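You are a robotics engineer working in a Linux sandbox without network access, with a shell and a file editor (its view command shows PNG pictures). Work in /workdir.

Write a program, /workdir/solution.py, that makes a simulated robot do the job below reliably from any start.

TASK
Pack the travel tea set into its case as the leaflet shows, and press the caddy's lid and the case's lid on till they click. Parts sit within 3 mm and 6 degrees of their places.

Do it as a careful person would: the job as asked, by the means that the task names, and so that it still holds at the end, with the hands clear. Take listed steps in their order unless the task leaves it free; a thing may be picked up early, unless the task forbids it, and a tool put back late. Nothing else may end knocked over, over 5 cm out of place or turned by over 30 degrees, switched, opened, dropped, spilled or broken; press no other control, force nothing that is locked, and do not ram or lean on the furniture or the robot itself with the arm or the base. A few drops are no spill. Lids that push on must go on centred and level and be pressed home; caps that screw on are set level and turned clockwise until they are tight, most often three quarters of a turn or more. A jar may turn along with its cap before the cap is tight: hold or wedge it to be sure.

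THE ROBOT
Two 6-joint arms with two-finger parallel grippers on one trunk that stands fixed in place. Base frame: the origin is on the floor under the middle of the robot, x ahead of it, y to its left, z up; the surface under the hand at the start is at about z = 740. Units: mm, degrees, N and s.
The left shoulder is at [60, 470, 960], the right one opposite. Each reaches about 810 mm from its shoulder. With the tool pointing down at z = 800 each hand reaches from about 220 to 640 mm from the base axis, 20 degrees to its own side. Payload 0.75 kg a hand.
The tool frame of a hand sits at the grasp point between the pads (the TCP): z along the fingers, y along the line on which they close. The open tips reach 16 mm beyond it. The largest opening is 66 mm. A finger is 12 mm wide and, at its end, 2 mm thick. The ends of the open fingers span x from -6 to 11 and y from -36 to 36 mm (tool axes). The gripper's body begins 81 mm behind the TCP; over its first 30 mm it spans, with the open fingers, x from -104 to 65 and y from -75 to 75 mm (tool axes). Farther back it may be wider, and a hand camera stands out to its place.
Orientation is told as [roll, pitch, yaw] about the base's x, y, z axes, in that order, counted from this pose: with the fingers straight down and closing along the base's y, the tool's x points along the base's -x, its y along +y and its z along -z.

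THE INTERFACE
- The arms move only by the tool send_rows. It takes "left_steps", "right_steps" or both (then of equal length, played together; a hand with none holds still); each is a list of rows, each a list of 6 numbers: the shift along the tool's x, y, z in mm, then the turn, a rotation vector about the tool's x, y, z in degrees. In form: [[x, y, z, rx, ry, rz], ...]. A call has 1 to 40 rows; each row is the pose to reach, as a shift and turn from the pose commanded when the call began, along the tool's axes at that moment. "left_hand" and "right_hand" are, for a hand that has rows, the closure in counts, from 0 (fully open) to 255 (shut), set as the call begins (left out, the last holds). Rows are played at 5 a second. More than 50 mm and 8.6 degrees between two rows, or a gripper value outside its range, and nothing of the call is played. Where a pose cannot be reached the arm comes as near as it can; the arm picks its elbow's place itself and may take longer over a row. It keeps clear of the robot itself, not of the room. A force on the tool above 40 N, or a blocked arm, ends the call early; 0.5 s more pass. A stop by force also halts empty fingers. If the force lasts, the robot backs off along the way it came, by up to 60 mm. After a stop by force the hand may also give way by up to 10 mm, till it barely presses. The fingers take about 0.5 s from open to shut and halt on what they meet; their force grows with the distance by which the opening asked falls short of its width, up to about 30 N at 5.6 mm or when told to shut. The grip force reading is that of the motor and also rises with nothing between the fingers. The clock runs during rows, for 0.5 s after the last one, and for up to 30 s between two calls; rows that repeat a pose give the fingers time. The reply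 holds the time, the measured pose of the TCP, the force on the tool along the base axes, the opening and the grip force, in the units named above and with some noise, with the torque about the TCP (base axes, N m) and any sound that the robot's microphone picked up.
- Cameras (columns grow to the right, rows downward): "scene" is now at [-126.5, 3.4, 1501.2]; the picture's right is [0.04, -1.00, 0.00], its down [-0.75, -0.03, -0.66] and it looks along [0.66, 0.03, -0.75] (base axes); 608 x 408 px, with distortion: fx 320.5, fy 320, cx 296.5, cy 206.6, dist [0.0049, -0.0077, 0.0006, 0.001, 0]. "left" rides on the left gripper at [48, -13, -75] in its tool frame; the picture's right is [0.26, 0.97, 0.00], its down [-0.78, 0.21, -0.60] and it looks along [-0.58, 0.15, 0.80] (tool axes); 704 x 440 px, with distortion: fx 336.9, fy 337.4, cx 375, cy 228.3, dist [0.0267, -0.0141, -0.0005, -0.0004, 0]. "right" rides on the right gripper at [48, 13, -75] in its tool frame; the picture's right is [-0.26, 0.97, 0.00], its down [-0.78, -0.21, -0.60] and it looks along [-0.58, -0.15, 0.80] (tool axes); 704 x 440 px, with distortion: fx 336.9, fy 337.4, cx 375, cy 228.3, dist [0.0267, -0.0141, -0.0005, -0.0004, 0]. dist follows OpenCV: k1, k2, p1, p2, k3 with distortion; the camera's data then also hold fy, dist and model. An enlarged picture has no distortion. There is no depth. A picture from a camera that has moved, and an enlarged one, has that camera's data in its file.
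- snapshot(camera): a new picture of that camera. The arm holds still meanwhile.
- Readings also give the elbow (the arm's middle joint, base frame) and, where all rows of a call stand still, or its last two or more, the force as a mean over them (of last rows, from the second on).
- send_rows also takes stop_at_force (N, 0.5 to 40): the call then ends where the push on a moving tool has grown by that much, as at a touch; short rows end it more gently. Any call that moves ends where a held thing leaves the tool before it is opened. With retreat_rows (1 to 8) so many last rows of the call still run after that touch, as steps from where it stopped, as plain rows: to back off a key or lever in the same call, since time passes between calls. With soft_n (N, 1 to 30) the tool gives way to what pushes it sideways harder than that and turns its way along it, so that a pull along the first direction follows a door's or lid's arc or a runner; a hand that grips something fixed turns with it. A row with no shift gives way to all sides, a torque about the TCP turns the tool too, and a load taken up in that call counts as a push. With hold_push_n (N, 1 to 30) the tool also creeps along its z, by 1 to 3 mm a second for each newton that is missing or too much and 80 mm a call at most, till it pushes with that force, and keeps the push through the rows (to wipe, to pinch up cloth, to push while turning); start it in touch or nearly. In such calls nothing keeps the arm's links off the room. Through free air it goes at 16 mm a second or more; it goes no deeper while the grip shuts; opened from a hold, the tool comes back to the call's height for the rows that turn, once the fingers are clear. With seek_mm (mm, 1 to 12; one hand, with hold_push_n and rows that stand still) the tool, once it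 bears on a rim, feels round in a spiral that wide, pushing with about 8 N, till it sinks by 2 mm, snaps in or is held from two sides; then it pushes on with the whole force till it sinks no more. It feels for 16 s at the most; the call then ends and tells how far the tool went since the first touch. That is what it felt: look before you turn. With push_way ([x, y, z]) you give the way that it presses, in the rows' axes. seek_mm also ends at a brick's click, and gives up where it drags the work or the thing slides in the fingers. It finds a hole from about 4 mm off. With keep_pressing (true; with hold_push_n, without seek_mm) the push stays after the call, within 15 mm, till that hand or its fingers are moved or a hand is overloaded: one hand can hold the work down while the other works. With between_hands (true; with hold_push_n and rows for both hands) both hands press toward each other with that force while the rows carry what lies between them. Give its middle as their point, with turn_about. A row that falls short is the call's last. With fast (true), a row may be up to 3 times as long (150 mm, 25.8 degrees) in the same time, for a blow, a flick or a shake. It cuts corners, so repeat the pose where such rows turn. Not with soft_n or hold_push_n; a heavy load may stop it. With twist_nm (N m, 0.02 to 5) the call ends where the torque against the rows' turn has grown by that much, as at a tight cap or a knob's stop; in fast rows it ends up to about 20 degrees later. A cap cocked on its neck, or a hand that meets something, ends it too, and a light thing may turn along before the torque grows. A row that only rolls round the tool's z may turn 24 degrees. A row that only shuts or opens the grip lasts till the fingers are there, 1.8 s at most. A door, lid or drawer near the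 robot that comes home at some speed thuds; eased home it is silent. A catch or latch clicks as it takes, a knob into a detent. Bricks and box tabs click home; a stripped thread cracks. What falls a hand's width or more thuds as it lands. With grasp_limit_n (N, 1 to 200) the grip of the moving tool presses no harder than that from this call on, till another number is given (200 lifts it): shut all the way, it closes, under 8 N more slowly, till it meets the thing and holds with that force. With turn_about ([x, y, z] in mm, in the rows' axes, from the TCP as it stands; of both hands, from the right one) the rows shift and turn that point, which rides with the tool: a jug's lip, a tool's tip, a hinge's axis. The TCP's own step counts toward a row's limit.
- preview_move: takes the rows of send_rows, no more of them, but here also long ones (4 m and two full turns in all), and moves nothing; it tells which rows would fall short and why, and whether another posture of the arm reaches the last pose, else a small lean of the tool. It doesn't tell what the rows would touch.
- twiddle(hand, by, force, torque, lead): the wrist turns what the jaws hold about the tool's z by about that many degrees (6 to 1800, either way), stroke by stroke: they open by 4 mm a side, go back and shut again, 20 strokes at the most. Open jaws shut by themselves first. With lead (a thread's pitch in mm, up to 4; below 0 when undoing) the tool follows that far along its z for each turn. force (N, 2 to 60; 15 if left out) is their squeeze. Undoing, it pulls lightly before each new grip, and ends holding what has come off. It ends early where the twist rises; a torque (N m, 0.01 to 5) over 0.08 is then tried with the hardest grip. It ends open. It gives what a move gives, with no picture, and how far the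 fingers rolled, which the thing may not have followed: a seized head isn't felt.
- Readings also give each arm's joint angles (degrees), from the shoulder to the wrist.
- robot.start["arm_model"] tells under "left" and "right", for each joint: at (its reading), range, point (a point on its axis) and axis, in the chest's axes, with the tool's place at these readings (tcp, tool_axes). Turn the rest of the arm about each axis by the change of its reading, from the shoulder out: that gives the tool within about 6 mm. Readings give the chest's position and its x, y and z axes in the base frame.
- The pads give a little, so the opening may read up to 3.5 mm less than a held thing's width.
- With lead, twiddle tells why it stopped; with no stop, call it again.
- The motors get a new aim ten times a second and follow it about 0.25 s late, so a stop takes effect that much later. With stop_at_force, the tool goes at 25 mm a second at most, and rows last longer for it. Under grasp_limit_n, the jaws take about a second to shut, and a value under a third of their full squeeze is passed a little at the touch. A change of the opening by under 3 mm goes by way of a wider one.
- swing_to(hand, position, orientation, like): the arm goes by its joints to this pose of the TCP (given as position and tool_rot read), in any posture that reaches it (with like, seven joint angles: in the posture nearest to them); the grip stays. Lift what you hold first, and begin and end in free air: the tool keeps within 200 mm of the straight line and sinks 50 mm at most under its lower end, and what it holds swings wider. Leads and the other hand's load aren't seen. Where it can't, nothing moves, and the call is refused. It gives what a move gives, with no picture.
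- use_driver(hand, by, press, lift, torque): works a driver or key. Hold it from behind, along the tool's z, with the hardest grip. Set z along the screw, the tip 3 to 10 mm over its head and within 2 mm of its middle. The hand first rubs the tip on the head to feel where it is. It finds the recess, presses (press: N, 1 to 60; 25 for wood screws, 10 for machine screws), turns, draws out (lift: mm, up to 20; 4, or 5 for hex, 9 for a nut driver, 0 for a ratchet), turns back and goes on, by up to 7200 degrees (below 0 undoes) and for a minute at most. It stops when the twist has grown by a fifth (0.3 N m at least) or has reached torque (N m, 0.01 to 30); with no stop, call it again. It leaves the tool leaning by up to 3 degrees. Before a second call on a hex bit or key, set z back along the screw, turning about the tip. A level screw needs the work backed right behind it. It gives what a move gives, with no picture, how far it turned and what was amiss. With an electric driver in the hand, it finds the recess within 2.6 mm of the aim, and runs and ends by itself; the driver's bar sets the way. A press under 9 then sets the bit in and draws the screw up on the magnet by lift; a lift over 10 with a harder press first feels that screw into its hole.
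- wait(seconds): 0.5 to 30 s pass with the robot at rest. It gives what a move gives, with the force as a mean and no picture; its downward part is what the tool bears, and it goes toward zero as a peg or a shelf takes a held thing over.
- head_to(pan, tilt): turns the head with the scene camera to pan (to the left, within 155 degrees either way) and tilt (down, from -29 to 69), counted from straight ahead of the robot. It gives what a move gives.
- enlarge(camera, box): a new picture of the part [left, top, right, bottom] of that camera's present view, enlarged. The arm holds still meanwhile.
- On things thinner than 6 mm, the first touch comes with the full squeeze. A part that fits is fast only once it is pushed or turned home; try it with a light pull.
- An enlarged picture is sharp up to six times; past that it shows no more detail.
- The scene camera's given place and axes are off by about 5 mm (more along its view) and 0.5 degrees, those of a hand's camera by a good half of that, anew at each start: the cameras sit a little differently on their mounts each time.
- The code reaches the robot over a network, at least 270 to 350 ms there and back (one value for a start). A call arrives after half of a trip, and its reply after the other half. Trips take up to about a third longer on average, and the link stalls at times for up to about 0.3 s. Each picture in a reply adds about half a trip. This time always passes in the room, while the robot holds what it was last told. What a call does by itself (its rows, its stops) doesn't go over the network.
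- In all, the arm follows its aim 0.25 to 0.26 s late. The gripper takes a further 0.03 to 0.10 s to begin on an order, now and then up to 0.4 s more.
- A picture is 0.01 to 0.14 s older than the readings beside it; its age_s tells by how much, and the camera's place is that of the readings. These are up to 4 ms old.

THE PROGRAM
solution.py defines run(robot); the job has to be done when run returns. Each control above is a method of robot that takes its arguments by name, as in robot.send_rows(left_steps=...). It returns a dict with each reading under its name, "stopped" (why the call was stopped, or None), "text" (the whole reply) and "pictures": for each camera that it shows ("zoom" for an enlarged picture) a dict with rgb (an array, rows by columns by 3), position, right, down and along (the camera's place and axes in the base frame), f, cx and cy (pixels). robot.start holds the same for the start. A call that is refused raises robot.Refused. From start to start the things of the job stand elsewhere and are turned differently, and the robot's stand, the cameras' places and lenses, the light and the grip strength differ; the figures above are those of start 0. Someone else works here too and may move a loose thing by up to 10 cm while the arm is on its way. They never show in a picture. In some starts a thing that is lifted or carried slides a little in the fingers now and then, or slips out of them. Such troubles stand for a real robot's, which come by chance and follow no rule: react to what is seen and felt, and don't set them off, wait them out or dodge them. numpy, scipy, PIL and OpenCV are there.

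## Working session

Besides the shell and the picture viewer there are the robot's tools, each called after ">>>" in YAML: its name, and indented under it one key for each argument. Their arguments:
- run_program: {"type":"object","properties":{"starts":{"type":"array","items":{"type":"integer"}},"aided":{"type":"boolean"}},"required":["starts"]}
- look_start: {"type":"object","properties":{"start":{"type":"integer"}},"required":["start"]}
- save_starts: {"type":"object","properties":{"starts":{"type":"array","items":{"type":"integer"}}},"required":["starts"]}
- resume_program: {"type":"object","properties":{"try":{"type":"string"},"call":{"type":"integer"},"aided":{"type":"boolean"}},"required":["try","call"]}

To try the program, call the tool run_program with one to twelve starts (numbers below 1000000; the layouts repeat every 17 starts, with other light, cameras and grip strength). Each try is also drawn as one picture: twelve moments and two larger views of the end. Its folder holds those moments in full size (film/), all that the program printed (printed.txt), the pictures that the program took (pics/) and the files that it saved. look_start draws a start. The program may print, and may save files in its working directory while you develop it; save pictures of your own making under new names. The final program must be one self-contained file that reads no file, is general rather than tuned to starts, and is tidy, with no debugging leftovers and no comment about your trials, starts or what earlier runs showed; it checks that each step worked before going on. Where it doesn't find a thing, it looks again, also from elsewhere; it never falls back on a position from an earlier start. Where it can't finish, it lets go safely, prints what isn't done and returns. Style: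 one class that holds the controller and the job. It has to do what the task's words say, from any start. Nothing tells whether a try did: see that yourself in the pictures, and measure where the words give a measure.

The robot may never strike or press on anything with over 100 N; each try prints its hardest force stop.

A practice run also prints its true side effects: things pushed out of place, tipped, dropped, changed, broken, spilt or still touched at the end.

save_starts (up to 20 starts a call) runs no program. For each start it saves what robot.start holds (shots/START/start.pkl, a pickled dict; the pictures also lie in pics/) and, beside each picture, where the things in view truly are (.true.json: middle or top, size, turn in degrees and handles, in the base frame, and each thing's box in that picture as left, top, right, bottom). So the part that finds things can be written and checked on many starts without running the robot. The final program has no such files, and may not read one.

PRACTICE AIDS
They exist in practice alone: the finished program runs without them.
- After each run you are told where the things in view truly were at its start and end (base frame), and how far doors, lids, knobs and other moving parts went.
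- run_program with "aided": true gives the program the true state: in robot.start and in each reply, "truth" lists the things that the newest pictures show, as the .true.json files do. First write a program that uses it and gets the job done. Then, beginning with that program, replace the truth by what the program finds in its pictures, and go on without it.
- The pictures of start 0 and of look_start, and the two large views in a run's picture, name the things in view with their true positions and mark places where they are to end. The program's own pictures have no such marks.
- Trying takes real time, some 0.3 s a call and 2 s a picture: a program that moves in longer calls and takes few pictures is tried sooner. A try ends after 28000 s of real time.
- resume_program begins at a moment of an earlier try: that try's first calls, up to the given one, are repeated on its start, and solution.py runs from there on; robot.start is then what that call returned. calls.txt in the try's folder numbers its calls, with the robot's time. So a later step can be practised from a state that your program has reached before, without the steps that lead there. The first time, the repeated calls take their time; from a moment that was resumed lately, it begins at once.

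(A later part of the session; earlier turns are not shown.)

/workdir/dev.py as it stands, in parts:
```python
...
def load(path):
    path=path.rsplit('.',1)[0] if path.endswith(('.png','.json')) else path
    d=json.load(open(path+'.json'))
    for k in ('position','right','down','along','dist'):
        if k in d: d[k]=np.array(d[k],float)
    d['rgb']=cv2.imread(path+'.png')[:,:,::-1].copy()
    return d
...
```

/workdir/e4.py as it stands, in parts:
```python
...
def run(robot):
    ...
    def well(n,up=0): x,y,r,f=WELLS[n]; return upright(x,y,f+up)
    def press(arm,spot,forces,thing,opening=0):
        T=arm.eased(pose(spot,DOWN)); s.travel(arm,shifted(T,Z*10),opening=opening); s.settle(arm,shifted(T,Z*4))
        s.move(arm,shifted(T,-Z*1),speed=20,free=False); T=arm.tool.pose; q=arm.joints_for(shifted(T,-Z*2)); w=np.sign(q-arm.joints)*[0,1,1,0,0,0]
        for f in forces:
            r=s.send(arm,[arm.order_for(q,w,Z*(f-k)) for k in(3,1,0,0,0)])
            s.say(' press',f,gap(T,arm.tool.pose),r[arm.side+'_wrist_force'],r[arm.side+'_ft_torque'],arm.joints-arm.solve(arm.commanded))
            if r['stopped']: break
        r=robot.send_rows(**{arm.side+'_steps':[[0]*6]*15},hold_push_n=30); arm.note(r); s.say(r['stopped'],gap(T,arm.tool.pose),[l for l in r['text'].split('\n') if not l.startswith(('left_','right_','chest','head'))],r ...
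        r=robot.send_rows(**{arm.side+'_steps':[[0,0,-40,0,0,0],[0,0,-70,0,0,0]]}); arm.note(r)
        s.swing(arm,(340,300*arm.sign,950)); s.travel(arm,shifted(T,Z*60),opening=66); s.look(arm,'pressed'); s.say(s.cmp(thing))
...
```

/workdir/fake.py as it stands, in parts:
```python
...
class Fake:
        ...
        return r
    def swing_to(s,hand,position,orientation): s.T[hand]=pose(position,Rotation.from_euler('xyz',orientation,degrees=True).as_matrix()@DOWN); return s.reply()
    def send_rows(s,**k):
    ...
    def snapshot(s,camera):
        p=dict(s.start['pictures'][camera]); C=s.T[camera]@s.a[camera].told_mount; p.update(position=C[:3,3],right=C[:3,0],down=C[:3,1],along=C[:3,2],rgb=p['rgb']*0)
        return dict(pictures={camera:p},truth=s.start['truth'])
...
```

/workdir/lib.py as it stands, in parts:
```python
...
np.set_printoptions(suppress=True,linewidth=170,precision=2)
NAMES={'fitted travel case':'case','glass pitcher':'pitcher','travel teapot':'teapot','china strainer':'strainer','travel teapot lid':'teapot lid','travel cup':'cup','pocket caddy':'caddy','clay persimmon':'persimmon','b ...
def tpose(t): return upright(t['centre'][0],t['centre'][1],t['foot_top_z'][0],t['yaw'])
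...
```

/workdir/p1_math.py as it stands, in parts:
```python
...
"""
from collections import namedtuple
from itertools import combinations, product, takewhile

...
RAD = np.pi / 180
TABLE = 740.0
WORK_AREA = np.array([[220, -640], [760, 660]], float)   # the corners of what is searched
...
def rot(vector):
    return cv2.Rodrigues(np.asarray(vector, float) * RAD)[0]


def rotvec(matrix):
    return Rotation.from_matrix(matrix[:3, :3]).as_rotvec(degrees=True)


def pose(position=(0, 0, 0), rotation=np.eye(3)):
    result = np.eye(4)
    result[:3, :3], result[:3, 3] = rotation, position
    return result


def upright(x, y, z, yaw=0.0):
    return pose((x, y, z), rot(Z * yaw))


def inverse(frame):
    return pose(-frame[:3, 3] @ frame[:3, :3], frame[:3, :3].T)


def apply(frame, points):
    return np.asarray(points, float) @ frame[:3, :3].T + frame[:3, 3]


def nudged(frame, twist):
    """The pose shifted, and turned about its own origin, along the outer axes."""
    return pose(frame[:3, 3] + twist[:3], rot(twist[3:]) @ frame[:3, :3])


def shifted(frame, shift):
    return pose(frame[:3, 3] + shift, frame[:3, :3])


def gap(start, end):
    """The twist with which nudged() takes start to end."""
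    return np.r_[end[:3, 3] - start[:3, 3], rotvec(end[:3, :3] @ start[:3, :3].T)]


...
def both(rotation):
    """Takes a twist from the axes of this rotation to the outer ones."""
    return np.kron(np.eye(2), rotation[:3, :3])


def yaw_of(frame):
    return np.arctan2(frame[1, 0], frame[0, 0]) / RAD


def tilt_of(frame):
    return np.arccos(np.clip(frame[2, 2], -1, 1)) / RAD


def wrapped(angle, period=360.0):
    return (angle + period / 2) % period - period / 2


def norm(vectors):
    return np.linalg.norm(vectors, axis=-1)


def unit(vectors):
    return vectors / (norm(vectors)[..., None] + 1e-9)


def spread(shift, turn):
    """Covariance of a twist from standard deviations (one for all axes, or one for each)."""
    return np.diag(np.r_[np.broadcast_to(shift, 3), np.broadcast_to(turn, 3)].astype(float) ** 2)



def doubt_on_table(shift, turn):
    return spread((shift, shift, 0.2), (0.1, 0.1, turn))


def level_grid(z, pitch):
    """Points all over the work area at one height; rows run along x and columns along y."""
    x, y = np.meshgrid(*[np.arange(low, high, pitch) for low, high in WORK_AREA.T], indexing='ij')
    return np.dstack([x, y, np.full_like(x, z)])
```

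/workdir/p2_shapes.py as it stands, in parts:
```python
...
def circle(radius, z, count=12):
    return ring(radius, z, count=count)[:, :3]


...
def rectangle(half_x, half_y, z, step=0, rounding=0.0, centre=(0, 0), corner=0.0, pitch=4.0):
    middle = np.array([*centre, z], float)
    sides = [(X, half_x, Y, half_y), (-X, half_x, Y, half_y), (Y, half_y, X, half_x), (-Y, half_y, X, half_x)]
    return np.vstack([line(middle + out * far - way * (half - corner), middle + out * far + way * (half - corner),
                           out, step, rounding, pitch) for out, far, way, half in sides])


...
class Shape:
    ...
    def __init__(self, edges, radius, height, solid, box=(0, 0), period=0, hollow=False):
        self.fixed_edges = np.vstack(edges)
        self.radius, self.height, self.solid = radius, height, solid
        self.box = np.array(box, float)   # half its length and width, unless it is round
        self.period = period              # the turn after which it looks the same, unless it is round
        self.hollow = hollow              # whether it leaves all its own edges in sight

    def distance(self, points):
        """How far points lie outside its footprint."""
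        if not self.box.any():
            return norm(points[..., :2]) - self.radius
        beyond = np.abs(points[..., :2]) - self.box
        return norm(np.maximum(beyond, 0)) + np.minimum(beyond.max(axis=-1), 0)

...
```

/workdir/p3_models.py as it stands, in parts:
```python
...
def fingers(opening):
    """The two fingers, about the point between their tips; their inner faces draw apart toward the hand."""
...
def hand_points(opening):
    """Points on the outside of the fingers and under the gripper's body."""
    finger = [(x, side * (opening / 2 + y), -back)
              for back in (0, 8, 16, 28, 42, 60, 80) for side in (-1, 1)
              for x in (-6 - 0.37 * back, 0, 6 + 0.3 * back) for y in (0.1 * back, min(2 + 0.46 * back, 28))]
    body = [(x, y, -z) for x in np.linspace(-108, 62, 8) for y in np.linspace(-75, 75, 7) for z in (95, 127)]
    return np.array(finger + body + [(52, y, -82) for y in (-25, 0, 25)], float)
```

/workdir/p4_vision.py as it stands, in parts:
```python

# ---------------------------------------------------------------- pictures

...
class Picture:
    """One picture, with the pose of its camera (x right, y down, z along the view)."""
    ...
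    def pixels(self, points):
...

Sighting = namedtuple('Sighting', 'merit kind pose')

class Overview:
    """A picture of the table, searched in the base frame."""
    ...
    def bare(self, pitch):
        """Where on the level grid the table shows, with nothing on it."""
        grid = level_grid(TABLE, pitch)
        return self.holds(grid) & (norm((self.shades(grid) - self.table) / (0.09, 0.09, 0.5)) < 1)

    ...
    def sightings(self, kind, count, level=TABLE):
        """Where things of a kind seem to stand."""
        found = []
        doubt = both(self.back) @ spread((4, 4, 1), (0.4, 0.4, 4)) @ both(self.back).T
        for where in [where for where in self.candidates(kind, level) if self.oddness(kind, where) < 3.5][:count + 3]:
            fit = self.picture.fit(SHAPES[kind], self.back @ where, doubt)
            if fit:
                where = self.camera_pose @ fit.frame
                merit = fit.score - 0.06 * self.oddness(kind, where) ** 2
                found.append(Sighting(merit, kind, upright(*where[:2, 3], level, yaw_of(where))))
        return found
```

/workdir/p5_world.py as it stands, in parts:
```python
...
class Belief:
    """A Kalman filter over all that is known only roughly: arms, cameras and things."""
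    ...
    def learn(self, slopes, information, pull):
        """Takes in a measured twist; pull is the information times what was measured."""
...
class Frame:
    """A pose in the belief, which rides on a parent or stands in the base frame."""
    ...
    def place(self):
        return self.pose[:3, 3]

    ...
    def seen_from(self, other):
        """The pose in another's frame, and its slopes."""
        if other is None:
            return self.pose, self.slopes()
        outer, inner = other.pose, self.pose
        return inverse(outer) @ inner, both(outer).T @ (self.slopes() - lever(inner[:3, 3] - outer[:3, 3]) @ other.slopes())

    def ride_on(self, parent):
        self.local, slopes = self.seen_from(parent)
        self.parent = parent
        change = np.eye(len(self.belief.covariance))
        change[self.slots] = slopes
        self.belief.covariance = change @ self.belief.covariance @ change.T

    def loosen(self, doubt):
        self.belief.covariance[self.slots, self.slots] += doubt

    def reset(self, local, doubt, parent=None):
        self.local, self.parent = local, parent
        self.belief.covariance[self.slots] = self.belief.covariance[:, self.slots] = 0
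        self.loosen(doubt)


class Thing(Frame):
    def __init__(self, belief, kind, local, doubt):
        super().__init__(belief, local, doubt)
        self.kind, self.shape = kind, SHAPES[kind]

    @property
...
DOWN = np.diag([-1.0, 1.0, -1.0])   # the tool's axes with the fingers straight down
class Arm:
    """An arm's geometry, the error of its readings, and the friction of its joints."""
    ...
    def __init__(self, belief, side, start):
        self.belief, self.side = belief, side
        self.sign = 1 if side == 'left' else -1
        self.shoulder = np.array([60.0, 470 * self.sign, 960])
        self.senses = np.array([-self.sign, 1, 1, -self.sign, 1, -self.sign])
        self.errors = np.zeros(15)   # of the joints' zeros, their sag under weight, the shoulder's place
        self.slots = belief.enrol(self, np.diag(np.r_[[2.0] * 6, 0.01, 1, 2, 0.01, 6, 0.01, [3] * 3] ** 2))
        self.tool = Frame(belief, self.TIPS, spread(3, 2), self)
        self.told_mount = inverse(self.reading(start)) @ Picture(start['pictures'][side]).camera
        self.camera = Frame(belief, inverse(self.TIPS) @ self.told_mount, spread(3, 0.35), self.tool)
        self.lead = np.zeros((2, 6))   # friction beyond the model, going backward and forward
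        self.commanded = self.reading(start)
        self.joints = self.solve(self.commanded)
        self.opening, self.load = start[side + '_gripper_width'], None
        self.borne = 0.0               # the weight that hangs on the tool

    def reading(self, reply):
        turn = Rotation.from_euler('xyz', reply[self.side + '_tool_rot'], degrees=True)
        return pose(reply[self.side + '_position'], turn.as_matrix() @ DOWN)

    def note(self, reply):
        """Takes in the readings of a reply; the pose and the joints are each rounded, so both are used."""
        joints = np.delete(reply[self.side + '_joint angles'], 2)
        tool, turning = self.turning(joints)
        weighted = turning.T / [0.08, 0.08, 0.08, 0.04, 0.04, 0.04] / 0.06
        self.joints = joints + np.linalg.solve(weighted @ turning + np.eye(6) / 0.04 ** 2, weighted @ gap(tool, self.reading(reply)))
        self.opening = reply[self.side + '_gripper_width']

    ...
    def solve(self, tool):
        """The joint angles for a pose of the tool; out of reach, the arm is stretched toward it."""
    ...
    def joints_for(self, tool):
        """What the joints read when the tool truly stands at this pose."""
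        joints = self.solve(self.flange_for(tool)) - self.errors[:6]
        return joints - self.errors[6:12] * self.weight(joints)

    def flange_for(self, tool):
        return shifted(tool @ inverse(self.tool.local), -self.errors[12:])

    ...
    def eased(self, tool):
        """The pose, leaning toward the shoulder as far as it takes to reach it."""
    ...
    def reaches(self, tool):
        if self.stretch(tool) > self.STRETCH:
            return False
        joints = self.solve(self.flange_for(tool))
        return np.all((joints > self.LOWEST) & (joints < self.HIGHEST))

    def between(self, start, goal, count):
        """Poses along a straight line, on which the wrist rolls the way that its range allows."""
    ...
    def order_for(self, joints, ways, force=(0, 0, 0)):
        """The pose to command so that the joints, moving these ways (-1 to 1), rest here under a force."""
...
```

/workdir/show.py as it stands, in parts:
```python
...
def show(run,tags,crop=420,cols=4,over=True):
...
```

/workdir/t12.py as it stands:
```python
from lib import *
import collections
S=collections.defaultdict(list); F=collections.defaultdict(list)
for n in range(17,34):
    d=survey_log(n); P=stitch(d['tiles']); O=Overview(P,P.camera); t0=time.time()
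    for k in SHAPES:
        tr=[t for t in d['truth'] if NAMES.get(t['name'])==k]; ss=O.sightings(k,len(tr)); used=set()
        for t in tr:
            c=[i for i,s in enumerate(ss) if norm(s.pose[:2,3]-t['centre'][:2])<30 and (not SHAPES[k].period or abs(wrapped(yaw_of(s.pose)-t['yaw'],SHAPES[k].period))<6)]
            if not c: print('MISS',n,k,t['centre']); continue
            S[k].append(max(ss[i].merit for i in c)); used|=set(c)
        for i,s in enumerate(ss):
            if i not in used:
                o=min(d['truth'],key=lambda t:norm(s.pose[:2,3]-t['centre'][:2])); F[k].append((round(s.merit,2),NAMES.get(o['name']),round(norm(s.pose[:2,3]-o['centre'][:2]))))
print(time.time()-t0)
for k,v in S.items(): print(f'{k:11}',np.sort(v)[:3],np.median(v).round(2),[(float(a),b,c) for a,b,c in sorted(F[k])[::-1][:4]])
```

```bash
cd /workdir && cp p6_job.py old_p6.txt && cat > p6_job.py <<'EOF'

# ---------------------------------------------------------------- grips and steps

FULL_OPENING = 66.0

# The spot on a part where the fingers bear (they close along its y), how far the tips reach below
# that, how thick the part is there, and how wide the fingers stand before and after they hold it.
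Grip = namedtuple('Grip', 'spot depth width before after')


def grips(height, *rest, offset=0):
    return [Grip(upright(0, y, height), *rest) for y in sorted({offset, -offset})]


def web_grips():
    """The case is taken by the foam between two of its wells."""
    for (*first, near, _), (*second, far, _) in permutations(WELLS.values(), 2):
        way = np.subtract(second, first)
        width = norm(way) - near - far
        if width < 45:
            spot = upright(*first + unit(way) * (near + width / 2), FOAM_TOP - 4, np.arctan2(way[1], way[0]) / RAD - 90)
            yield Grip(spot, 5, width, width + 16, width + 14)


GRIPS = {
    'case': list(web_grips()),
    'pitcher': grips(52, 7, 2.5, 18, 9, offset=34.8),
    'teapot': grips(44, 3, 3.5, 13, 9, offset=35.2),
    'strainer': grips(29, 4, 7.3, 20, 12, offset=28.9),
    'teapot lid': grips(24, 4, 15, 36, 26),
    'cup': grips(29, 4, 52, 66, 59),
    'caddy': grips(44, 5, 44, 62, 50),
    'caddy lid': grips(10, 5, 46, 62, 54),
    'scoop': grips(15, 3.5, 2.5, 13, 8, offset=9.75),
    'persimmon': grips(12, 3, 38, 56, 43),
    'case lid': grips(86, 7, 16, 44, 36),
}
WEIGHTS = {'case': 3.0, 'case lid': 5.0}   # N that the arm bears; the other parts hardly count

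# Where a part goes, the height of its foot in the case, how far above that seat it first meets
# what takes it in, and how far above the seat it is let go.
Step = namedtuple('Step', 'kind place foot entry drop')
PLACES = {**{name: well[:2] for name, well in WELLS.items()}, 'slot': SLOT[:2], 'top': (0, 0)}
LEAFLET = [
    Step('pitcher', 'pot', 8, 30, 0.5),
    Step('teapot', 'pot', 27, 36, 0.5),
    Step('strainer', 'pot', 38, 29, 10),
    Step('teapot lid', 'pot', 62, 10, 0.5),
    *[Step('cup', well, 14.5 + 9.7 * layer, 23.5, 1.5) for layer in range(3) for well in ('cups 1', 'cups 2')],
    Step('caddy', 'caddy', 8, 30, 0.5),
    Step('caddy lid', 'caddy', 59, 7, 0),
    Step('scoop', 'slot', 31, 7, 0.5),
    Step('persimmon', 'persimmon', 24, 14, 6.5),
    Step('case lid', 'top', 30, 8, 0),
]

# How a part is handled: hold is the tool's pose in the part's frame, and turn is the part's turn,
# which does not show on it, against the place where it goes.
Plan = namedtuple('Plan', 'cost arm grip lean hold turn')


class Setback(Exception):
    """Something went amiss; the step is begun again after a fresh look."""


def paced(start, orders):
    """The same poses, with more between those that lie too far apart for one row."""
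    result = []
    for order in orders:
        twist = gap(start, order)
        count = int(max(norm(twist[:3]) / 49, norm(twist[3:]) / 8.4)) + 1
        result += [nudged(start, twist * (k + 1) / count) for k in range(count)]
        start = order
    return result


def backed_off(tool, up, back):
    """The tool raised, and drawn back toward its camera's side, from where it sees the spot below."""
    return shifted(tool, Z * up + unit(tool[:3, 0] * [1, 1, 0]) * back)


# ---------------------------------------------------------------- the job

class Packer:
    """Drives the robot through the job."""
    HOME = np.array([380.0, 0.0])   # where both hands reach all over the case from above
    PARKING = np.array([340.0, 450.0, 1070.0])
    LOOKOUTS = [(380, 330, 900), (350, 120, 900), (260, 480, 930), (260, 100, 930), (470, 420, 930), (470, 180, 930)]
    MAP_PITCH = 5

    def __init__(self, robot):
        self.robot, self.belief = robot, Belief()
        self.arms = [Arm(self.belief, side, robot.start) for side in ('left', 'right')]
        self.head = Frame(self.belief, pose(), spread(6, 0.6))
        self.case = Thing(self.belief, 'case')
        self.things = [self.case] + [Thing(self.belief, step.kind) for step in LEAFLET]
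        self.stacks = {place: [] for place in PLACES}
        self.bare = None     # where on the level grid the table is free
        self.clicks = 0

    def report(self, *words):
        print(*words)

    # ------------------------------------------------------------ the job, step by step

    def run(self):
        steps = list(LEAFLET)
        try:
            self.persist(self.get_ready)
            while steps:
                self.persist(self.pack, steps[0])
                if steps[0].kind in ('caddy lid', 'case lid'):
                    self.persist(self.press_home, steps[0])
                self.report('packed:', steps.pop(0).kind)
        except Setback as setback:
            self.report(f'giving up ({setback}); not done:', ', '.join(step.kind for step in steps))
        finally:
            self.clear_hands()

    def persist(self, action, *arguments, tries=5):
        for attempt in range(tries):
            try:
                if attempt:
                    self.clear_hands()
                    self.survey()
                return action(*arguments)
            except (Setback, self.robot.Refused) as setback:
                self.report('setback:', setback)
                last = setback
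        raise Setback(last)

    def get_ready(self):
        """Finds all the things, and learns from them how each arm's readings err."""
        for arm in self.arms:
            self.match(Picture(self.robot.start['pictures'][arm.side]), arm.camera, arm.tool, fingers(arm.opening))
            self.swing(arm, self.PARKING * [1, arm.sign, 1])
        self.call('head_to', pan=0, tilt=52)
        self.survey()
        for arm in self.arms:
            for lookout in self.LOOKOUTS[:2]:
                self.look_out(arm, lookout)

    def pack(self, step):
        self.bring_case()
        loose = [thing for thing in self.things if thing.kind == step.kind and thing.parent is None and not thing.lost]
        if not loose or self.case.lost:
            raise Setback(f'the {"case" if loose else step.kind} is not to be seen')
        part = min(loose, key=lambda thing: norm(thing.place - self.case.place))
        plan = self.plan(part, shifted(self.seat(step), Z * step.drop))
        if plan is None or plan.lean > 21:
            self.set_aside(part)
            plan = self.plan(part, shifted(self.seat(step), Z * step.drop))
        self.pick(part, plan)
        self.insert(part, plan, step)

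    def seat(self, step):
        """The pose in which a part belongs: centred on the mouth of the one below it, if there is one."""
        stack = self.stacks[step.place]
        x, y = apply(stack[-1].local, Z * stack[-1].shape.height)[:2] if stack else PLACES[step.place]
        return self.case.pose @ upright(x, y, step.foot)

    def bring_case(self):
        """Clears the way for the case and slides it to where both hands work well."""
        if self.case.lost or norm(self.case.place[:2] - self.HOME) < 40 and abs(wrapped(yaw_of(self.case.pose) - 90, 180)) < 25:
            return
        route = min((self.route(early) for early in (1, 0.4, 2.5, 0.1, 10)), key=lambda route: sum(
            thing.shape.radius ** 2 for thing in self.in_the_way(route)))
        while self.in_the_way(route):
            self.set_aside(min(self.in_the_way(route), key=lambda thing: thing.place[0]), route)
        plan = self.plan(self.case, route[-1])
        if plan is None:
            return
        arm = plan.arm
        self.grasp(self.case, plan)
        self.move(arm, *[shifted(where @ plan.hold, Z * 2) for where in route[1:]], speed=70, free=False)
        self.move(arm, route[-1] @ plan.hold, speed=40, free=False)
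        self.let_go(arm)
        self.case.reset(upright(*self.case.place[:2], TABLE, yaw_of(self.case.pose)), doubt_on_table(4, 3))
        self.inspect(arm, self.case)

    def route(self, lateness):
        """Poses that take the case home, lengthwise across the robot; it turns early or late on the way."""
        start, yaw = self.case.place[:2], yaw_of(self.case.pose)
        turn = wrapped(90 - yaw, 180)
        return [upright(*start + (self.HOME - start) * share ** max(1, 1 / lateness), TABLE, yaw + turn * share ** max(1, lateness))
                for share in np.linspace(0, 1, 15)]

    def in_the_way(self, route):
        def room(thing):
            outline = apply(thing.pose, thing.shape.outline)
            return [self.case.shape.distance(apply(inverse(where), outline)).min() for where in route]
        return [thing for thing in self.things[1:] if thing.parent is None and min(room(thing)) < min(20, room(thing)[0] - 1)]

    def set_aside(self, part, route=()):
        """Moves a part to a free spot within easy reach, clear of the case's route."""
        reach = self.plan(part)
        if reach is None:
            raise Setback(f'the {part.kind} is out of reach')
        spot = self.free_spot(part, reach.arm, route)
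        plan = self.plan(part, spot)
        self.pick(part, plan)
        self.set_down(plan.arm, spot @ plan.turn)

    # ------------------------------------------------------------ handling

    def grasp(self, part, plan):
        """Closes in on a part, looking twice, and shuts the fingers on it."""
        if plan is None:
            raise Setback(f'there is no way to take the {part.kind}')
        arm, grip = plan.arm, plan.grip

        def above(up):
            tool = part.pose @ plan.hold
            return arm.eased(shifted(tool, Z * (part.top - tool[2, 3] + up)))
        self.travel(arm, backed_off(above(55), 0, 30), opening=FULL_OPENING)
        self.inspect(arm, part)
        self.move(arm, above(12), speed=100)
        self.inspect(arm, part)
        self.move(arm, above(3), speed=40, opening=grip.before)
        self.settle(arm, above(3), 0.7)
        goal = arm.eased(part.pose @ plan.hold)
        self.move(arm, goal, speed=40)
        self.settle(arm, goal, 0.7, tries=2)
        if norm(gap(arm.tool.pose, goal)[:3]) > 3:
            raise Setback(f'the fingers did not get down round the {part.kind}')
        self.set_fingers(arm, 0)
        if not grip.width / 2 < arm.opening < grip.width + 5:
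            raise Setback(f'the fingers did not close on the {part.kind}')
        arm.load, arm.grip, arm.origin, arm.borne = part, grip, part.pose, WEIGHTS.get(part.kind, 0.0)
        part.ride_on(arm.tool)
        part.loosen(spread((0.7, 1, 0.7), (3, 2, 1)))

    def pick(self, part, plan):
        self.grasp(part, plan)
        self.move(plan.arm, shifted(plan.arm.tool.pose, Z * 25), speed=60, free=False)
        self.inspect(plan.arm, part)

    def let_go(self, arm):
        """Opens the fingers as far as needed and draws them up and back, to where the camera sees the spot."""
        part, arm.load, arm.borne = arm.load, None, 0.0
        part.ride_on(None)
        self.send(arm, [arm.order_for(arm.joints, 0)] * 2, arm.grip.after)
        clear = shifted(arm.tool.pose, Z * (part.top + 12 - arm.tool.place[2]))
        self.move(arm, clear, backed_off(clear, 35, 25), speed=80, free=False)
        self.set_fingers(arm, FULL_OPENING)

    def set_down(self, arm, spot):
        part = arm.load
        self.travel(arm, shifted(spot @ inverse(part.local), Z * 20))
        self.inspect(arm, part)
        self.move(arm, shifted(spot @ inverse(part.local), Z * 3), speed=60)
        self.move(arm, shifted(spot @ inverse(part.local), -Z * 0.5), speed=20, free=False)
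        self.let_go(arm)
        part.reset(spot, doubt_on_table(3, 4))
        self.inspect(arm, part)

    def insert(self, part, plan, step):
        """Lowers the held part into its seat, lets go, and sees that it sits."""
        arm, stack = plan.arm, self.stacks[step.place]
        guides = [self.case] + stack[-1:]

        def goal(up):
            return shifted(self.seat(step) @ plan.turn @ inverse(part.local), Z * up)
        highest = max(thing.top for thing in self.things if thing.parent is self.case or thing is self.case)
        if part.kind == 'case lid':
            self.travel(arm, backed_off(goal(highest - self.seat(step)[2, 3] + 15), 0, 130))
            self.inspect(arm, self.case, part)
            self.travel(arm, goal(highest - self.seat(step)[2, 3] + 8))
        else:
            self.travel(arm, backed_off(goal(step.entry + 35), 0, 25))
            self.inspect(arm, *guides, part)
        for nudge in [(0, 0), (0, 0), (0.8, 0), (-0.8, 0), (0, 0.8), (0, -0.8)]:
            self.move(arm, goal(step.entry + 6), speed=80)
            self.align(arm, part, guides)
            self.move(arm, shifted(goal(step.entry + 2), [*nudge, 0]), speed=40)
            self.settle(arm, shifted(goal(step.entry + 2), [*nudge, 0]))
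            if self.lower(arm, shifted(goal(0), [*nudge, 0]), step):
                break
        else:
            raise Setback(f'the {part.kind} does not go in')
        self.let_go(arm)
        part.reset(inverse(self.case.pose) @ self.seat(step) @ plan.turn, spread(1.5, 2.5), self.case)
        self.check_seat(arm, part, step)

    def align(self, arm, part, guides):
        if part.kind != 'case lid':
            return self.inspect(arm, part, glimpse=guides)
        other = self.other(arm)
        self.inspect(arm, part)
        self.move(other, upright(self.case.place[0], self.case.place[1] + 290 * other.sign, TABLE + 110, -90 * other.sign) @ pose(rotation=DOWN))
        self.inspect(other, part, glimpse=[self.case])

    def lower(self, arm, seated, step):
        """Goes down in stages, so that a part that has caught on an edge is not forced."""
        for up in sorted({max(step.entry - depth, step.drop) for depth in (6, 15, 40)}, reverse=True):
            goal = shifted(seated, Z * up)
            self.move(arm, goal, speed=30, free=False)
            self.report('  lower', up, gap(goal, arm.tool.pose))
            if arm.tool.place[2] - goal[2, 3] > 3.5:
                return False
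        return True

    def check_seat(self, arm, part, step):
        try:
            self.inspect(arm, part, glimpse=[self.case])
            off = gap(self.seat(step), part.pose)
            self.report('  seated', off, tilt_of(part.pose))
            if norm(off[:2]) > 3 or abs(off[2]) > 3 or tilt_of(part.pose) > 5:
                raise Setback(f'the {part.kind} does not sit right')
        except Setback:
            part.ride_on(None)
            raise
        self.stacks[step.place].append(part)

    def press_home(self, step):
        """Presses a lid with the shut fingers, harder and harder, till it clicks."""
        lid = self.stacks[step.place][-1]
        top = pose(apply(lid.pose, Z * lid.shape.height), DOWN)
        arm, tool = min(((arm, top @ upright(0, 0, 0, yaw)) for arm in self.arms for yaw in range(0, 360, 90)),
                        key=lambda choice: self.hold_cost(*choice, 0, [lid], skew=30))
        self.travel(arm, backed_off(tool, 50, 25), opening=FULL_OPENING)
        self.inspect(arm, lid)
        tool = arm.eased(pose(apply(lid.pose, Z * lid.shape.height), tool[:3, :3]))
        self.move(arm, shifted(tool, Z * 4), speed=60, opening=0)
        self.settle(arm, shifted(tool, Z * 4), 0.7)
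        self.move(arm, shifted(tool, -Z), speed=20, free=False)
        joints, clicks = arm.joints_for(shifted(arm.tool.pose, -Z * 2)), self.clicks
        ways = np.sign(joints - arm.joints) * [0, 1, 1, 0, 0, 0]
        for force in (8, 14, 19, 23, 27):
            reply = self.send(arm, [arm.order_for(joints, ways, Z * (force - less)) for less in (3, 1, 0, 0)])
            self.report('  press', force, gap(tool, arm.tool.pose), reply[arm.side + '_wrist_force'])
            if self.clicks > clicks:
                break
        self.move(arm, shifted(tool, Z * 20), backed_off(tool, 50, 25), speed=60, free=False)
        if self.clicks == clicks:
            raise Setback(f'the {lid.kind} did not click')

    def clear_hands(self):
        """Puts back what a hand holds, and parks both."""
        for arm in self.arms:
            if arm.load is self.case:
                self.let_go(arm)
            elif arm.load:
                self.set_down(arm, arm.origin)
            self.park(arm)

    # ------------------------------------------------------------ planning

    def plan(self, part, seat=None):
        """The least awkward way to take a part and, if a seat is given, to put it there."""
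        turns = [upright(0, 0, 0, yaw) for yaw in range(0, 360, part.shape.period or 15)]
        below = [thing for thing in self.things if seat is not None and thing.distance(seat[:3, 3]) < 0]
        skew = 12 if part.kind in WEIGHTS else 0
        best = None
        for lean, arm, grip in product(range(0, 43, 7), self.arms, GRIPS[part.kind]):
            cost = lean ** 2 / 10
            if best and cost > best.cost:
                break
            stance = grip.spot @ pose(rotation=rot(-Y * lean) @ DOWN) @ pose(Z * grip.depth)

            def easiest(where, opening, but):
                costs = [self.hold_cost(arm, where @ turn @ stance, opening, but, skew) for turn in turns]
                return min(costs), turns[np.argmin(costs)]
            taking, take = easiest(part.pose, grip.before, [part])
            putting, put = (0, take) if seat is None or taking == np.inf else easiest(seat, grip.after, [part] + below)
            if cost + taking + putting < (best.cost if best else np.inf):
                best = Plan(cost + taking + putting, arm, grip, lean, take @ stance, put @ inverse(take))
        return best

    def hold_cost(self, arm, wanted, opening, but, skew=0):
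        """How awkward it is to have the tool here, leaning by up to skew more; infinite where it cannot be."""
        tool = arm.eased(wanted) if skew else wanted
        extra = norm(gap(wanted, tool)[3:])
        if extra > skew or not arm.reaches(tool):
            return np.inf
        points = apply(tool, hand_points(opening))
        rooms = np.array([np.maximum(thing.distance(points), points[:, 2] - thing.top).min()
                          for thing in self.things if thing not in but and norm(thing.place - tool[:3, 3]) < 330] + [99])
        if rooms.min() < 0:
            return np.inf
        high = points[points[:, 2] > TABLE + 90]
        beyond = np.max(high[:, 0] - 0.25 * (high[:, 2] - TABLE)) - 670   # toward the leaflet and the stands
        roll = arm.solve(arm.flange_for(tool))[5]
        return (np.sum(np.maximum(14 - rooms, 0) ** 2) + max(beyond, 0) * 2 + (roll / 40) ** 2 + extra ** 2
                + max(arm.stretch(tool) - 580, 0) / 4)

    def free_spot(self, part, arm, route):
        grid = level_grid(TABLE, self.MAP_PITCH)
        free = np.pad(cv2.medianBlur(self.bare.astype(np.uint8), 3), 1)
        rooms = [cv2.distanceTransform(free, cv2.DIST_L2, 5)[1:-1, 1:-1] * self.MAP_PITCH + 15]
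        rooms += [thing.distance(grid) for thing in self.things if thing is not part]
        rooms += [self.case.shape.distance(apply(inverse(where), grid)) - 10 for where in route]
        room = np.min(rooms, axis=0) - part.shape.radius
        stretch = norm(grid[..., :2] - arm.shoulder[:2])
        cost = np.maximum(45 - room, 0) ** 2 / 5 + np.maximum(np.abs(stretch - 410) - 130, 0) * 2 + norm(grid - part.place) / 10
        cost[room < 20] = np.inf
        if cost.min() == np.inf:
            raise Setback(f'there is no room for the {part.kind}')
        return upright(*grid.reshape(-1, 3)[cost.argmin()], np.arctan2(*(part.place - arm.shoulder)[1::-1]) / RAD)

    # ------------------------------------------------------------ seeing

    def survey(self):
        """Finds anew all that stands on the table; what the head does not see, the hands look for."""
        standing = [thing for thing in self.things if thing.parent is None]
        for thing in standing:
            thing.lost = True
        view = Overview(self.panorama(), self.head.pose)
        self.bare = view.bare(self.MAP_PITCH)
        self.identify(view, self.head)
        for arm, lookout in product(self.arms, self.LOOKOUTS):
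            if any(thing.lost for thing in standing):
                self.look_out(arm, lookout)

    def panorama(self):
        """The work area as the head sees it, pieced together from enlarged pictures."""
        whole = Picture(self.robot.snapshot(camera='scene')['pictures']['scene'])
        if not self.head.local[:3, 3].any():
            self.head.local = whole.camera
        corners = whole.pixels(apply(inverse(whole.camera), list(product(*WORK_AREA.T, (TABLE, TABLE + 60)))))
        low, high = np.maximum(corners.min(axis=0), 0), np.minimum(corners.max(axis=0), whole.size - 1)
        size = (high - low) / [3, 2] + 4
        boxes = [np.r_[corner, corner + size].round().tolist() for corner in product(
            np.linspace(low[0], high[0] - size[0], 3), np.linspace(low[1], high[1] - size[1], 2))]
        return stitched([self.robot.enlarge(camera='scene', box=box)['pictures']['zoom'] for box in boxes])

    def look_out(self, arm, lookout):
        self.travel(arm, pose(np.multiply(lookout, [1, arm.sign, 1]), DOWN), opening=FULL_OPENING)
        self.identify(Overview(self.look(arm), arm.camera.pose), arm.camera)

    def identify(self, view, camera):
        """Pairs what a view shows with the things on the table; only lost ones may have gone far."""
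        waiting = [thing for thing in self.things if thing.parent is None]
        taken = []
        sightings = [sighting for kind, count in Counter(thing.kind for thing in waiting).items()
                     for sighting in view.sightings(kind, count)]
        for merit, kind, where, seen in sorted(sightings, key=lambda sighting: (sighting.kind != 'case', -sighting.merit)):
            thing = min((thing for thing in waiting if thing.kind == kind), key=lambda thing: norm(thing.place - where[:3, 3]), default=None)
            if merit < 0.35 or thing is None or any(shape.distance(apply(inverse(other), where[:3, 3])) < 15 for shape, other in taken):
                continue
            where = where @ thing.shape.twin(inverse(where) @ thing.pose)
            expected, slopes = thing.seen_from(camera)
            off = gap(expected, view.back @ where)
            if off @ np.linalg.solve(self.belief.doubt(slopes) + spread(2, 3), off) > 16:
                if not thing.lost:
                    continue
                thing.reset(where, doubt_on_table(40, 20))
            seen = seen @ thing.shape.twin(inverse(seen) @ expected)
            if self.measure(view.picture, camera, thing, start=seen):
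                thing.lost = False
                waiting.remove(thing)
                taken.append((thing.shape, where))

    def look(self, arm):
        picture = Picture(self.robot.snapshot(camera=arm.side)['pictures'][arm.side])
        arm.joints = arm.solve(picture.camera @ inverse(arm.told_mount))
        return picture

    def inspect(self, arm, *things, glimpse=()):
        """Measures things with a hand's camera; those to glimpse need not show."""
        picture = self.look(arm)
        for thing in (*glimpse, *things):
            if thing.parent is None:
                thing.loosen(doubt_on_table(0.7, 0.4))
            elif thing.parent is not self.case:
                thing.loosen(spread(0.7, 1.5))
            if not self.measure(picture, arm.camera, thing) and thing in things:
                raise Setback(f'the {thing.kind} is not where it was')

    def measure(self, picture, camera, thing, start=None):
        back = inverse(camera.pose)
        picture.screens = [(other.shape, back @ other.pose) for other in self.things if other is not thing and not other.lost]
        picture.screens += [(fingers(arm.opening), back @ arm.tool.pose) for arm in self.arms]
        return self.match(picture, camera, thing, thing.shape, 0.35, start)

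    def match(self, picture, camera, frame, shape, least=0.0, start=None):
        """Fits a shape where the frame is believed to be, and learns from it if it scores well enough."""
        expected, slopes = frame.seen_from(camera)
        doubt = self.belief.doubt(slopes) + spread(0.4, 0.4)
        fit = picture.fit(shape, expected, doubt, None if start is None else (start, spread(1.5, 1)))
        self.last_fit = fit
        if fit is None or fit.score < least:
            return False
        pull = (fit.information + np.linalg.inv(doubt)) @ gap(expected, fit.frame)
        softened = np.linalg.inv(np.eye(6) + fit.information @ spread(0.15, 0.25))
        self.belief.learn(slopes, softened @ fit.information, softened @ pull)
        return True

    # ------------------------------------------------------------ moving

    def other(self, arm):
        return self.arms[arm is self.arms[0]]

    def park(self, arm):
        spot = self.PARKING * [1, arm.sign, 1]
        if norm(arm.tool.place - spot) > 60:
            self.travel(arm, pose(spot, DOWN))
            self.swing(arm, spot)

    def travel(self, arm, goal, opening=None):
        """Goes up, over all that stands in the way, and down to the goal; the other arm makes room."""
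        if goal[2, 3] < self.PARKING[2] - 1 and not self.other(arm).load:
            self.park(self.other(arm))
        start, points = arm.tool.pose, hand_points(max(arm.opening, opening or 0))
        if arm.load:
            points = np.vstack([points, apply(arm.load.local, arm.load.shape.outline)])
        height = min(start[2, 3], goal[2, 3])
        for step in map(arm.eased, [start] + arm.between(start, goal, int(norm(gap(start, goal)[:2]) / 20) + 1)):
            spots = apply(step, points)
            for thing in self.things:
                over = thing.distance(spots) < 15
                if thing is not arm.load and over.any():
                    height = max(height, step[2, 3] + thing.top + 15 - spots[over, 2].min())
        corners = [shifted(end, Z * (height - end[2, 3])) for end in (start, goal) if height > end[2, 3] + 1]
        if opening is not None and abs(opening - arm.opening) > 1 and height > start[2, 3] + 1:
            self.move(arm, corners.pop(0), free=False)
        self.move(arm, *corners, goal, opening=opening)

    def move(self, arm, *goals, speed=190, opening=None, free=True):
        """Takes the tool through these poses in straight lines. A move in free air tells the friction."""
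        path = [arm.tool.pose]
        for goal in goals:
            path += arm.between(path[-1], goal, int(norm(gap(path[-1], goal)[:3]) / speed * 5) + 1)
        joints = np.array([arm.joints] + [arm.joints_for(arm.eased(step)) for step in path[1:]])
        steps = np.diff(joints, axis=0)
        ways = np.sign(steps) * (np.abs(steps) > [0.03, 0.06, 0.08, 0.08, 0.1, 0.15])
        orders = [arm.order_for(*row, -Z * arm.borne) for row in zip(joints[1:], ways)]
        orders += [orders[-1], arm.order_for(joints[-1], 0.3 * ways[-1], -Z * arm.borne)]
        self.send(arm, paced(arm.commanded, orders), opening)
        if free:
            miss = joints[-1] - arm.joints
            if np.abs(miss).max() > 4:
                raise Setback(f'the {arm.side} arm did not get where it was sent')
            arm.lead += np.clip(miss, -0.6, 0.6) * np.array([ways[-1] < 0, ways[-1] > 0]) * (0.5 if norm(steps[-1]) < 3 else 0.2)

    def settle(self, arm, goal, within=0.4, tries=5):
        for _ in range(tries):
            miss = gap(arm.tool.pose, arm.eased(goal))
            if norm(miss[:2]) < within and abs(miss[2]) < 2 * within and norm(miss[3:]) < 2 * within:
                break
            self.move(arm, goal, speed=40)

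    def set_fingers(self, arm, opening):
        self.send(arm, [arm.commanded] * 2, opening)

    def swing(self, arm, position):
        self.call('swing_to', hand=arm.side, position=list(position), orientation=[0, 0, 0])
        arm.commanded = pose(position, DOWN)

    def send(self, arm, orders, opening=None):
        """Plays commanded poses, and sets the opening of the fingers as they begin."""
        grip = {} if opening is None else {arm.side + '_hand': round(255 * (1 - opening / FULL_OPENING))}
        while orders:
            steps = [inverse(arm.commanded) @ order for order in orders[:40]]
            steps = list(takewhile(lambda step: norm(rotvec(step)) < 170, steps))
            reply = self.call('send_rows', **{arm.side + '_steps': [np.r_[step[:3, 3], rotvec(step)].tolist() for step in steps]}, **grip)
            arm.commanded, orders = orders[len(steps) - 1], orders[len(steps):]
            if reply['stopped']:
                arm.commanded = arm.reading(reply)
            if arm.load and arm.opening < arm.grip.width / 2:
                part, arm.load, arm.borne = arm.load, None, 0.0
                part.reset(upright(*part.place[:2], TABLE, yaw_of(part.pose)), doubt_on_table(40, 20))
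                raise Setback(f'the {part.kind} slipped out of the fingers')
            if reply['stopped']:
                raise Setback(reply['stopped'])
        return reply

    def call(self, control, **arguments):
        reply = getattr(self.robot, control)(**arguments)
        for arm in self.arms:
            before = arm.joints
            arm.note(reply)
            arm.tool.loosen(spread(0.2, 0.06) * min(norm(arm.joints - before) / 40, 1))
        self.clicks += any(sound in str(reply.get('heard')) for sound in ('snap', 'click'))
        return reply


def run(robot):
    Packer(robot).run()
EOF
python3 - <<'EOF'
import re
def sub(f,a,b):
    s=open(f).read(); assert a in s,(f,a); open(f,'w').write(s.replace(a,b))
sub('p1_math.py',"from collections import namedtuple","from collections import Counter, namedtuple")
sub('p1_math.py',"combinations, product","permutations, product")
sub('p5_world.py','''    def __init__(self, belief, kind, local, doubt):
        super().__init__(belief, local, doubt)
        self.kind, self.shape = kind, SHAPES[kind]
''','''    """A part of the set. It has no parent while it stands on the table, and lies far off till it is found."""

    def __init__(self, belief, kind):
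        super().__init__(belief, pose((-5000, 0, 0)), spread(1, 1))
        self.kind, self.shape, self.lost = kind, SHAPES[kind], True
''')
sub('p5_world.py','''        self.opening, self.load = start[side + '_gripper_width'], None
        self.borne = 0.0               # the weight that hangs on the tool
''','''        self.opening = start[side + '_gripper_width']
        self.load = self.grip = self.origin = None   # what it holds, how, and where that stood
        self.borne = 0.0               # the weight that hangs on the tool
''')
sub('p2_shapes.py','''    def distance(self, points):''','''        self.outline = rectangle(*box, 0, pitch=10)[:, :3] if period else circle(radius, 0, 16)

    def twin(self, frame):
        """The turn nearest to this frame's among those that do not show on the thing."""
        yaw = yaw_of(frame)
        return upright(0, 0, 0, yaw - wrapped(yaw, self.period) if self.period else yaw)

    def distance(self, points):''')
sub('p2_shapes.py',"in sight\n\n        self.outline","in sight\n        self.outline")
sub('p4_vision.py',"Sighting = namedtuple('Sighting', 'merit kind pose')",'''def stitched(tiles):
    """One picture from enlarged parts of a view."""
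    parts = [Picture(tile) for tile in tiles]
    focal = parts[0].focal[0]
    low = np.min([-part.centre / part.focal for part in parts], axis=0) * focal
    high = np.max([(part.size - part.centre) / part.focal for part in parts], axis=0) * focal
    width, height = (high - low).astype(int)
    rgb = np.zeros((height, width, 3), np.uint8)
    for part in parts:
        scale = focal / part.focal
        cv2.warpAffine(part.rgb, np.c_[np.diag(scale), -low - scale * part.centre], (width, height), rgb,
                       cv2.INTER_LINEAR, cv2.BORDER_TRANSPARENT)
    return Picture(dict(tiles[0], rgb=rgb, cx=-low[0], cy=-low[1]))


Sighting = namedtuple('Sighting', 'merit kind pose seen')   # its pose in the base's frame and in the camera's''')
sub('p4_vision.py',"spread((4, 4, 1), (0.4, 0.4, 4))","spread((4, 4, 6), (2, 2, 4))")
sub('p4_vision.py','''                found.append(Sighting(merit, kind, upright(*where[:2, 3], level, yaw_of(where))))''','''                eye, ray = self.camera_pose[:3, 3], where[:3, 3] - self.camera_pose[:3, 3]
                found.append(Sighting(merit, kind, upright(*eye + ray * (level - eye[2]) / ray[2], yaw_of(where)), fit.frame))''')
EOF
sed -i '/^def stitch(tiles)/,/return Picture(dict(tiles/d' lib.py; sed -i 's/stitch(/stitched(/' t12.py; OMP_NUM_THREADS=1 python3 t12.py
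```

```text
3.9068851470947266
case        [0.8  0.8  0.81] 0.82 [(0.34, 'case', 62), (0.34, 'case', 60), (0.33, 'case', 64), (0.33, 'case', 55)]
pitcher     [0.61 0.62 0.64] 0.68 [(0.33, 'case', 78), (0.32, 'case', 52), (0.3, 'case', 72), (0.3, 'case', 68)]
teapot      [0.57 0.58 0.59] 0.65 [(0.21, 'teapot lid', 25), (0.15, 'strainer', 17), (0.12, 'strainer', 19), (0.06, 'strainer', 25)]
strainer    [0.68 0.71 0.71] 0.78 [(0.21, 'cup', 122), (0.18, 'caddy lid', 115), (0.1, 'caddy', 157), (0.08, 'cup', 181)]
teapot lid  [0.7 0.7 0.7] 0.72 [(0.14, 'pitcher', 38), (0.11, 'pitcher', 34), (0.09, 'pitcher', 24), (0.08, 'pitcher', 33)]
cup         [0.62 0.63 0.64] 0.75 [(0.56, 'strainer', 26), (0.53, 'strainer', 39), (0.53, 'strainer', 31), (0.53, 'strainer', 18)]
caddy       [0.56 0.61 0.62] 0.66 [(0.28, 'case', 45), (-0.03, 'case', 58), (-0.06, 'case', 66), (-0.08, 'pitcher', 90)]
caddy lid   [0.44 0.52 0.55] 0.6 [(0.44, 'case', 25), (0.4, 'case', 14), (0.38, 'case', 12), (0.37, 'case', 31)]
persimmon   [0.68 0.71 0.74] 0.77 [(0.28, 'caddy lid', 5), (0.26, 'case', 51), (0.24, 'case', 66), (0.22, 'caddy lid', 7)]
scoop       [0.63 0.71 0.72] 0.74 [(0.34, 'case', 113), (0.33, 'case', 99), (0.3, 'case', 91), (0.28, 'case', 97)]
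case lid    [0.58 0.59 0.59] 0.62 [(0.34, 'case lid', 79), (0.34, 'case lid', 31), (0.33, 'case lid', 46), (0.32, 'case lid', 38)]
```

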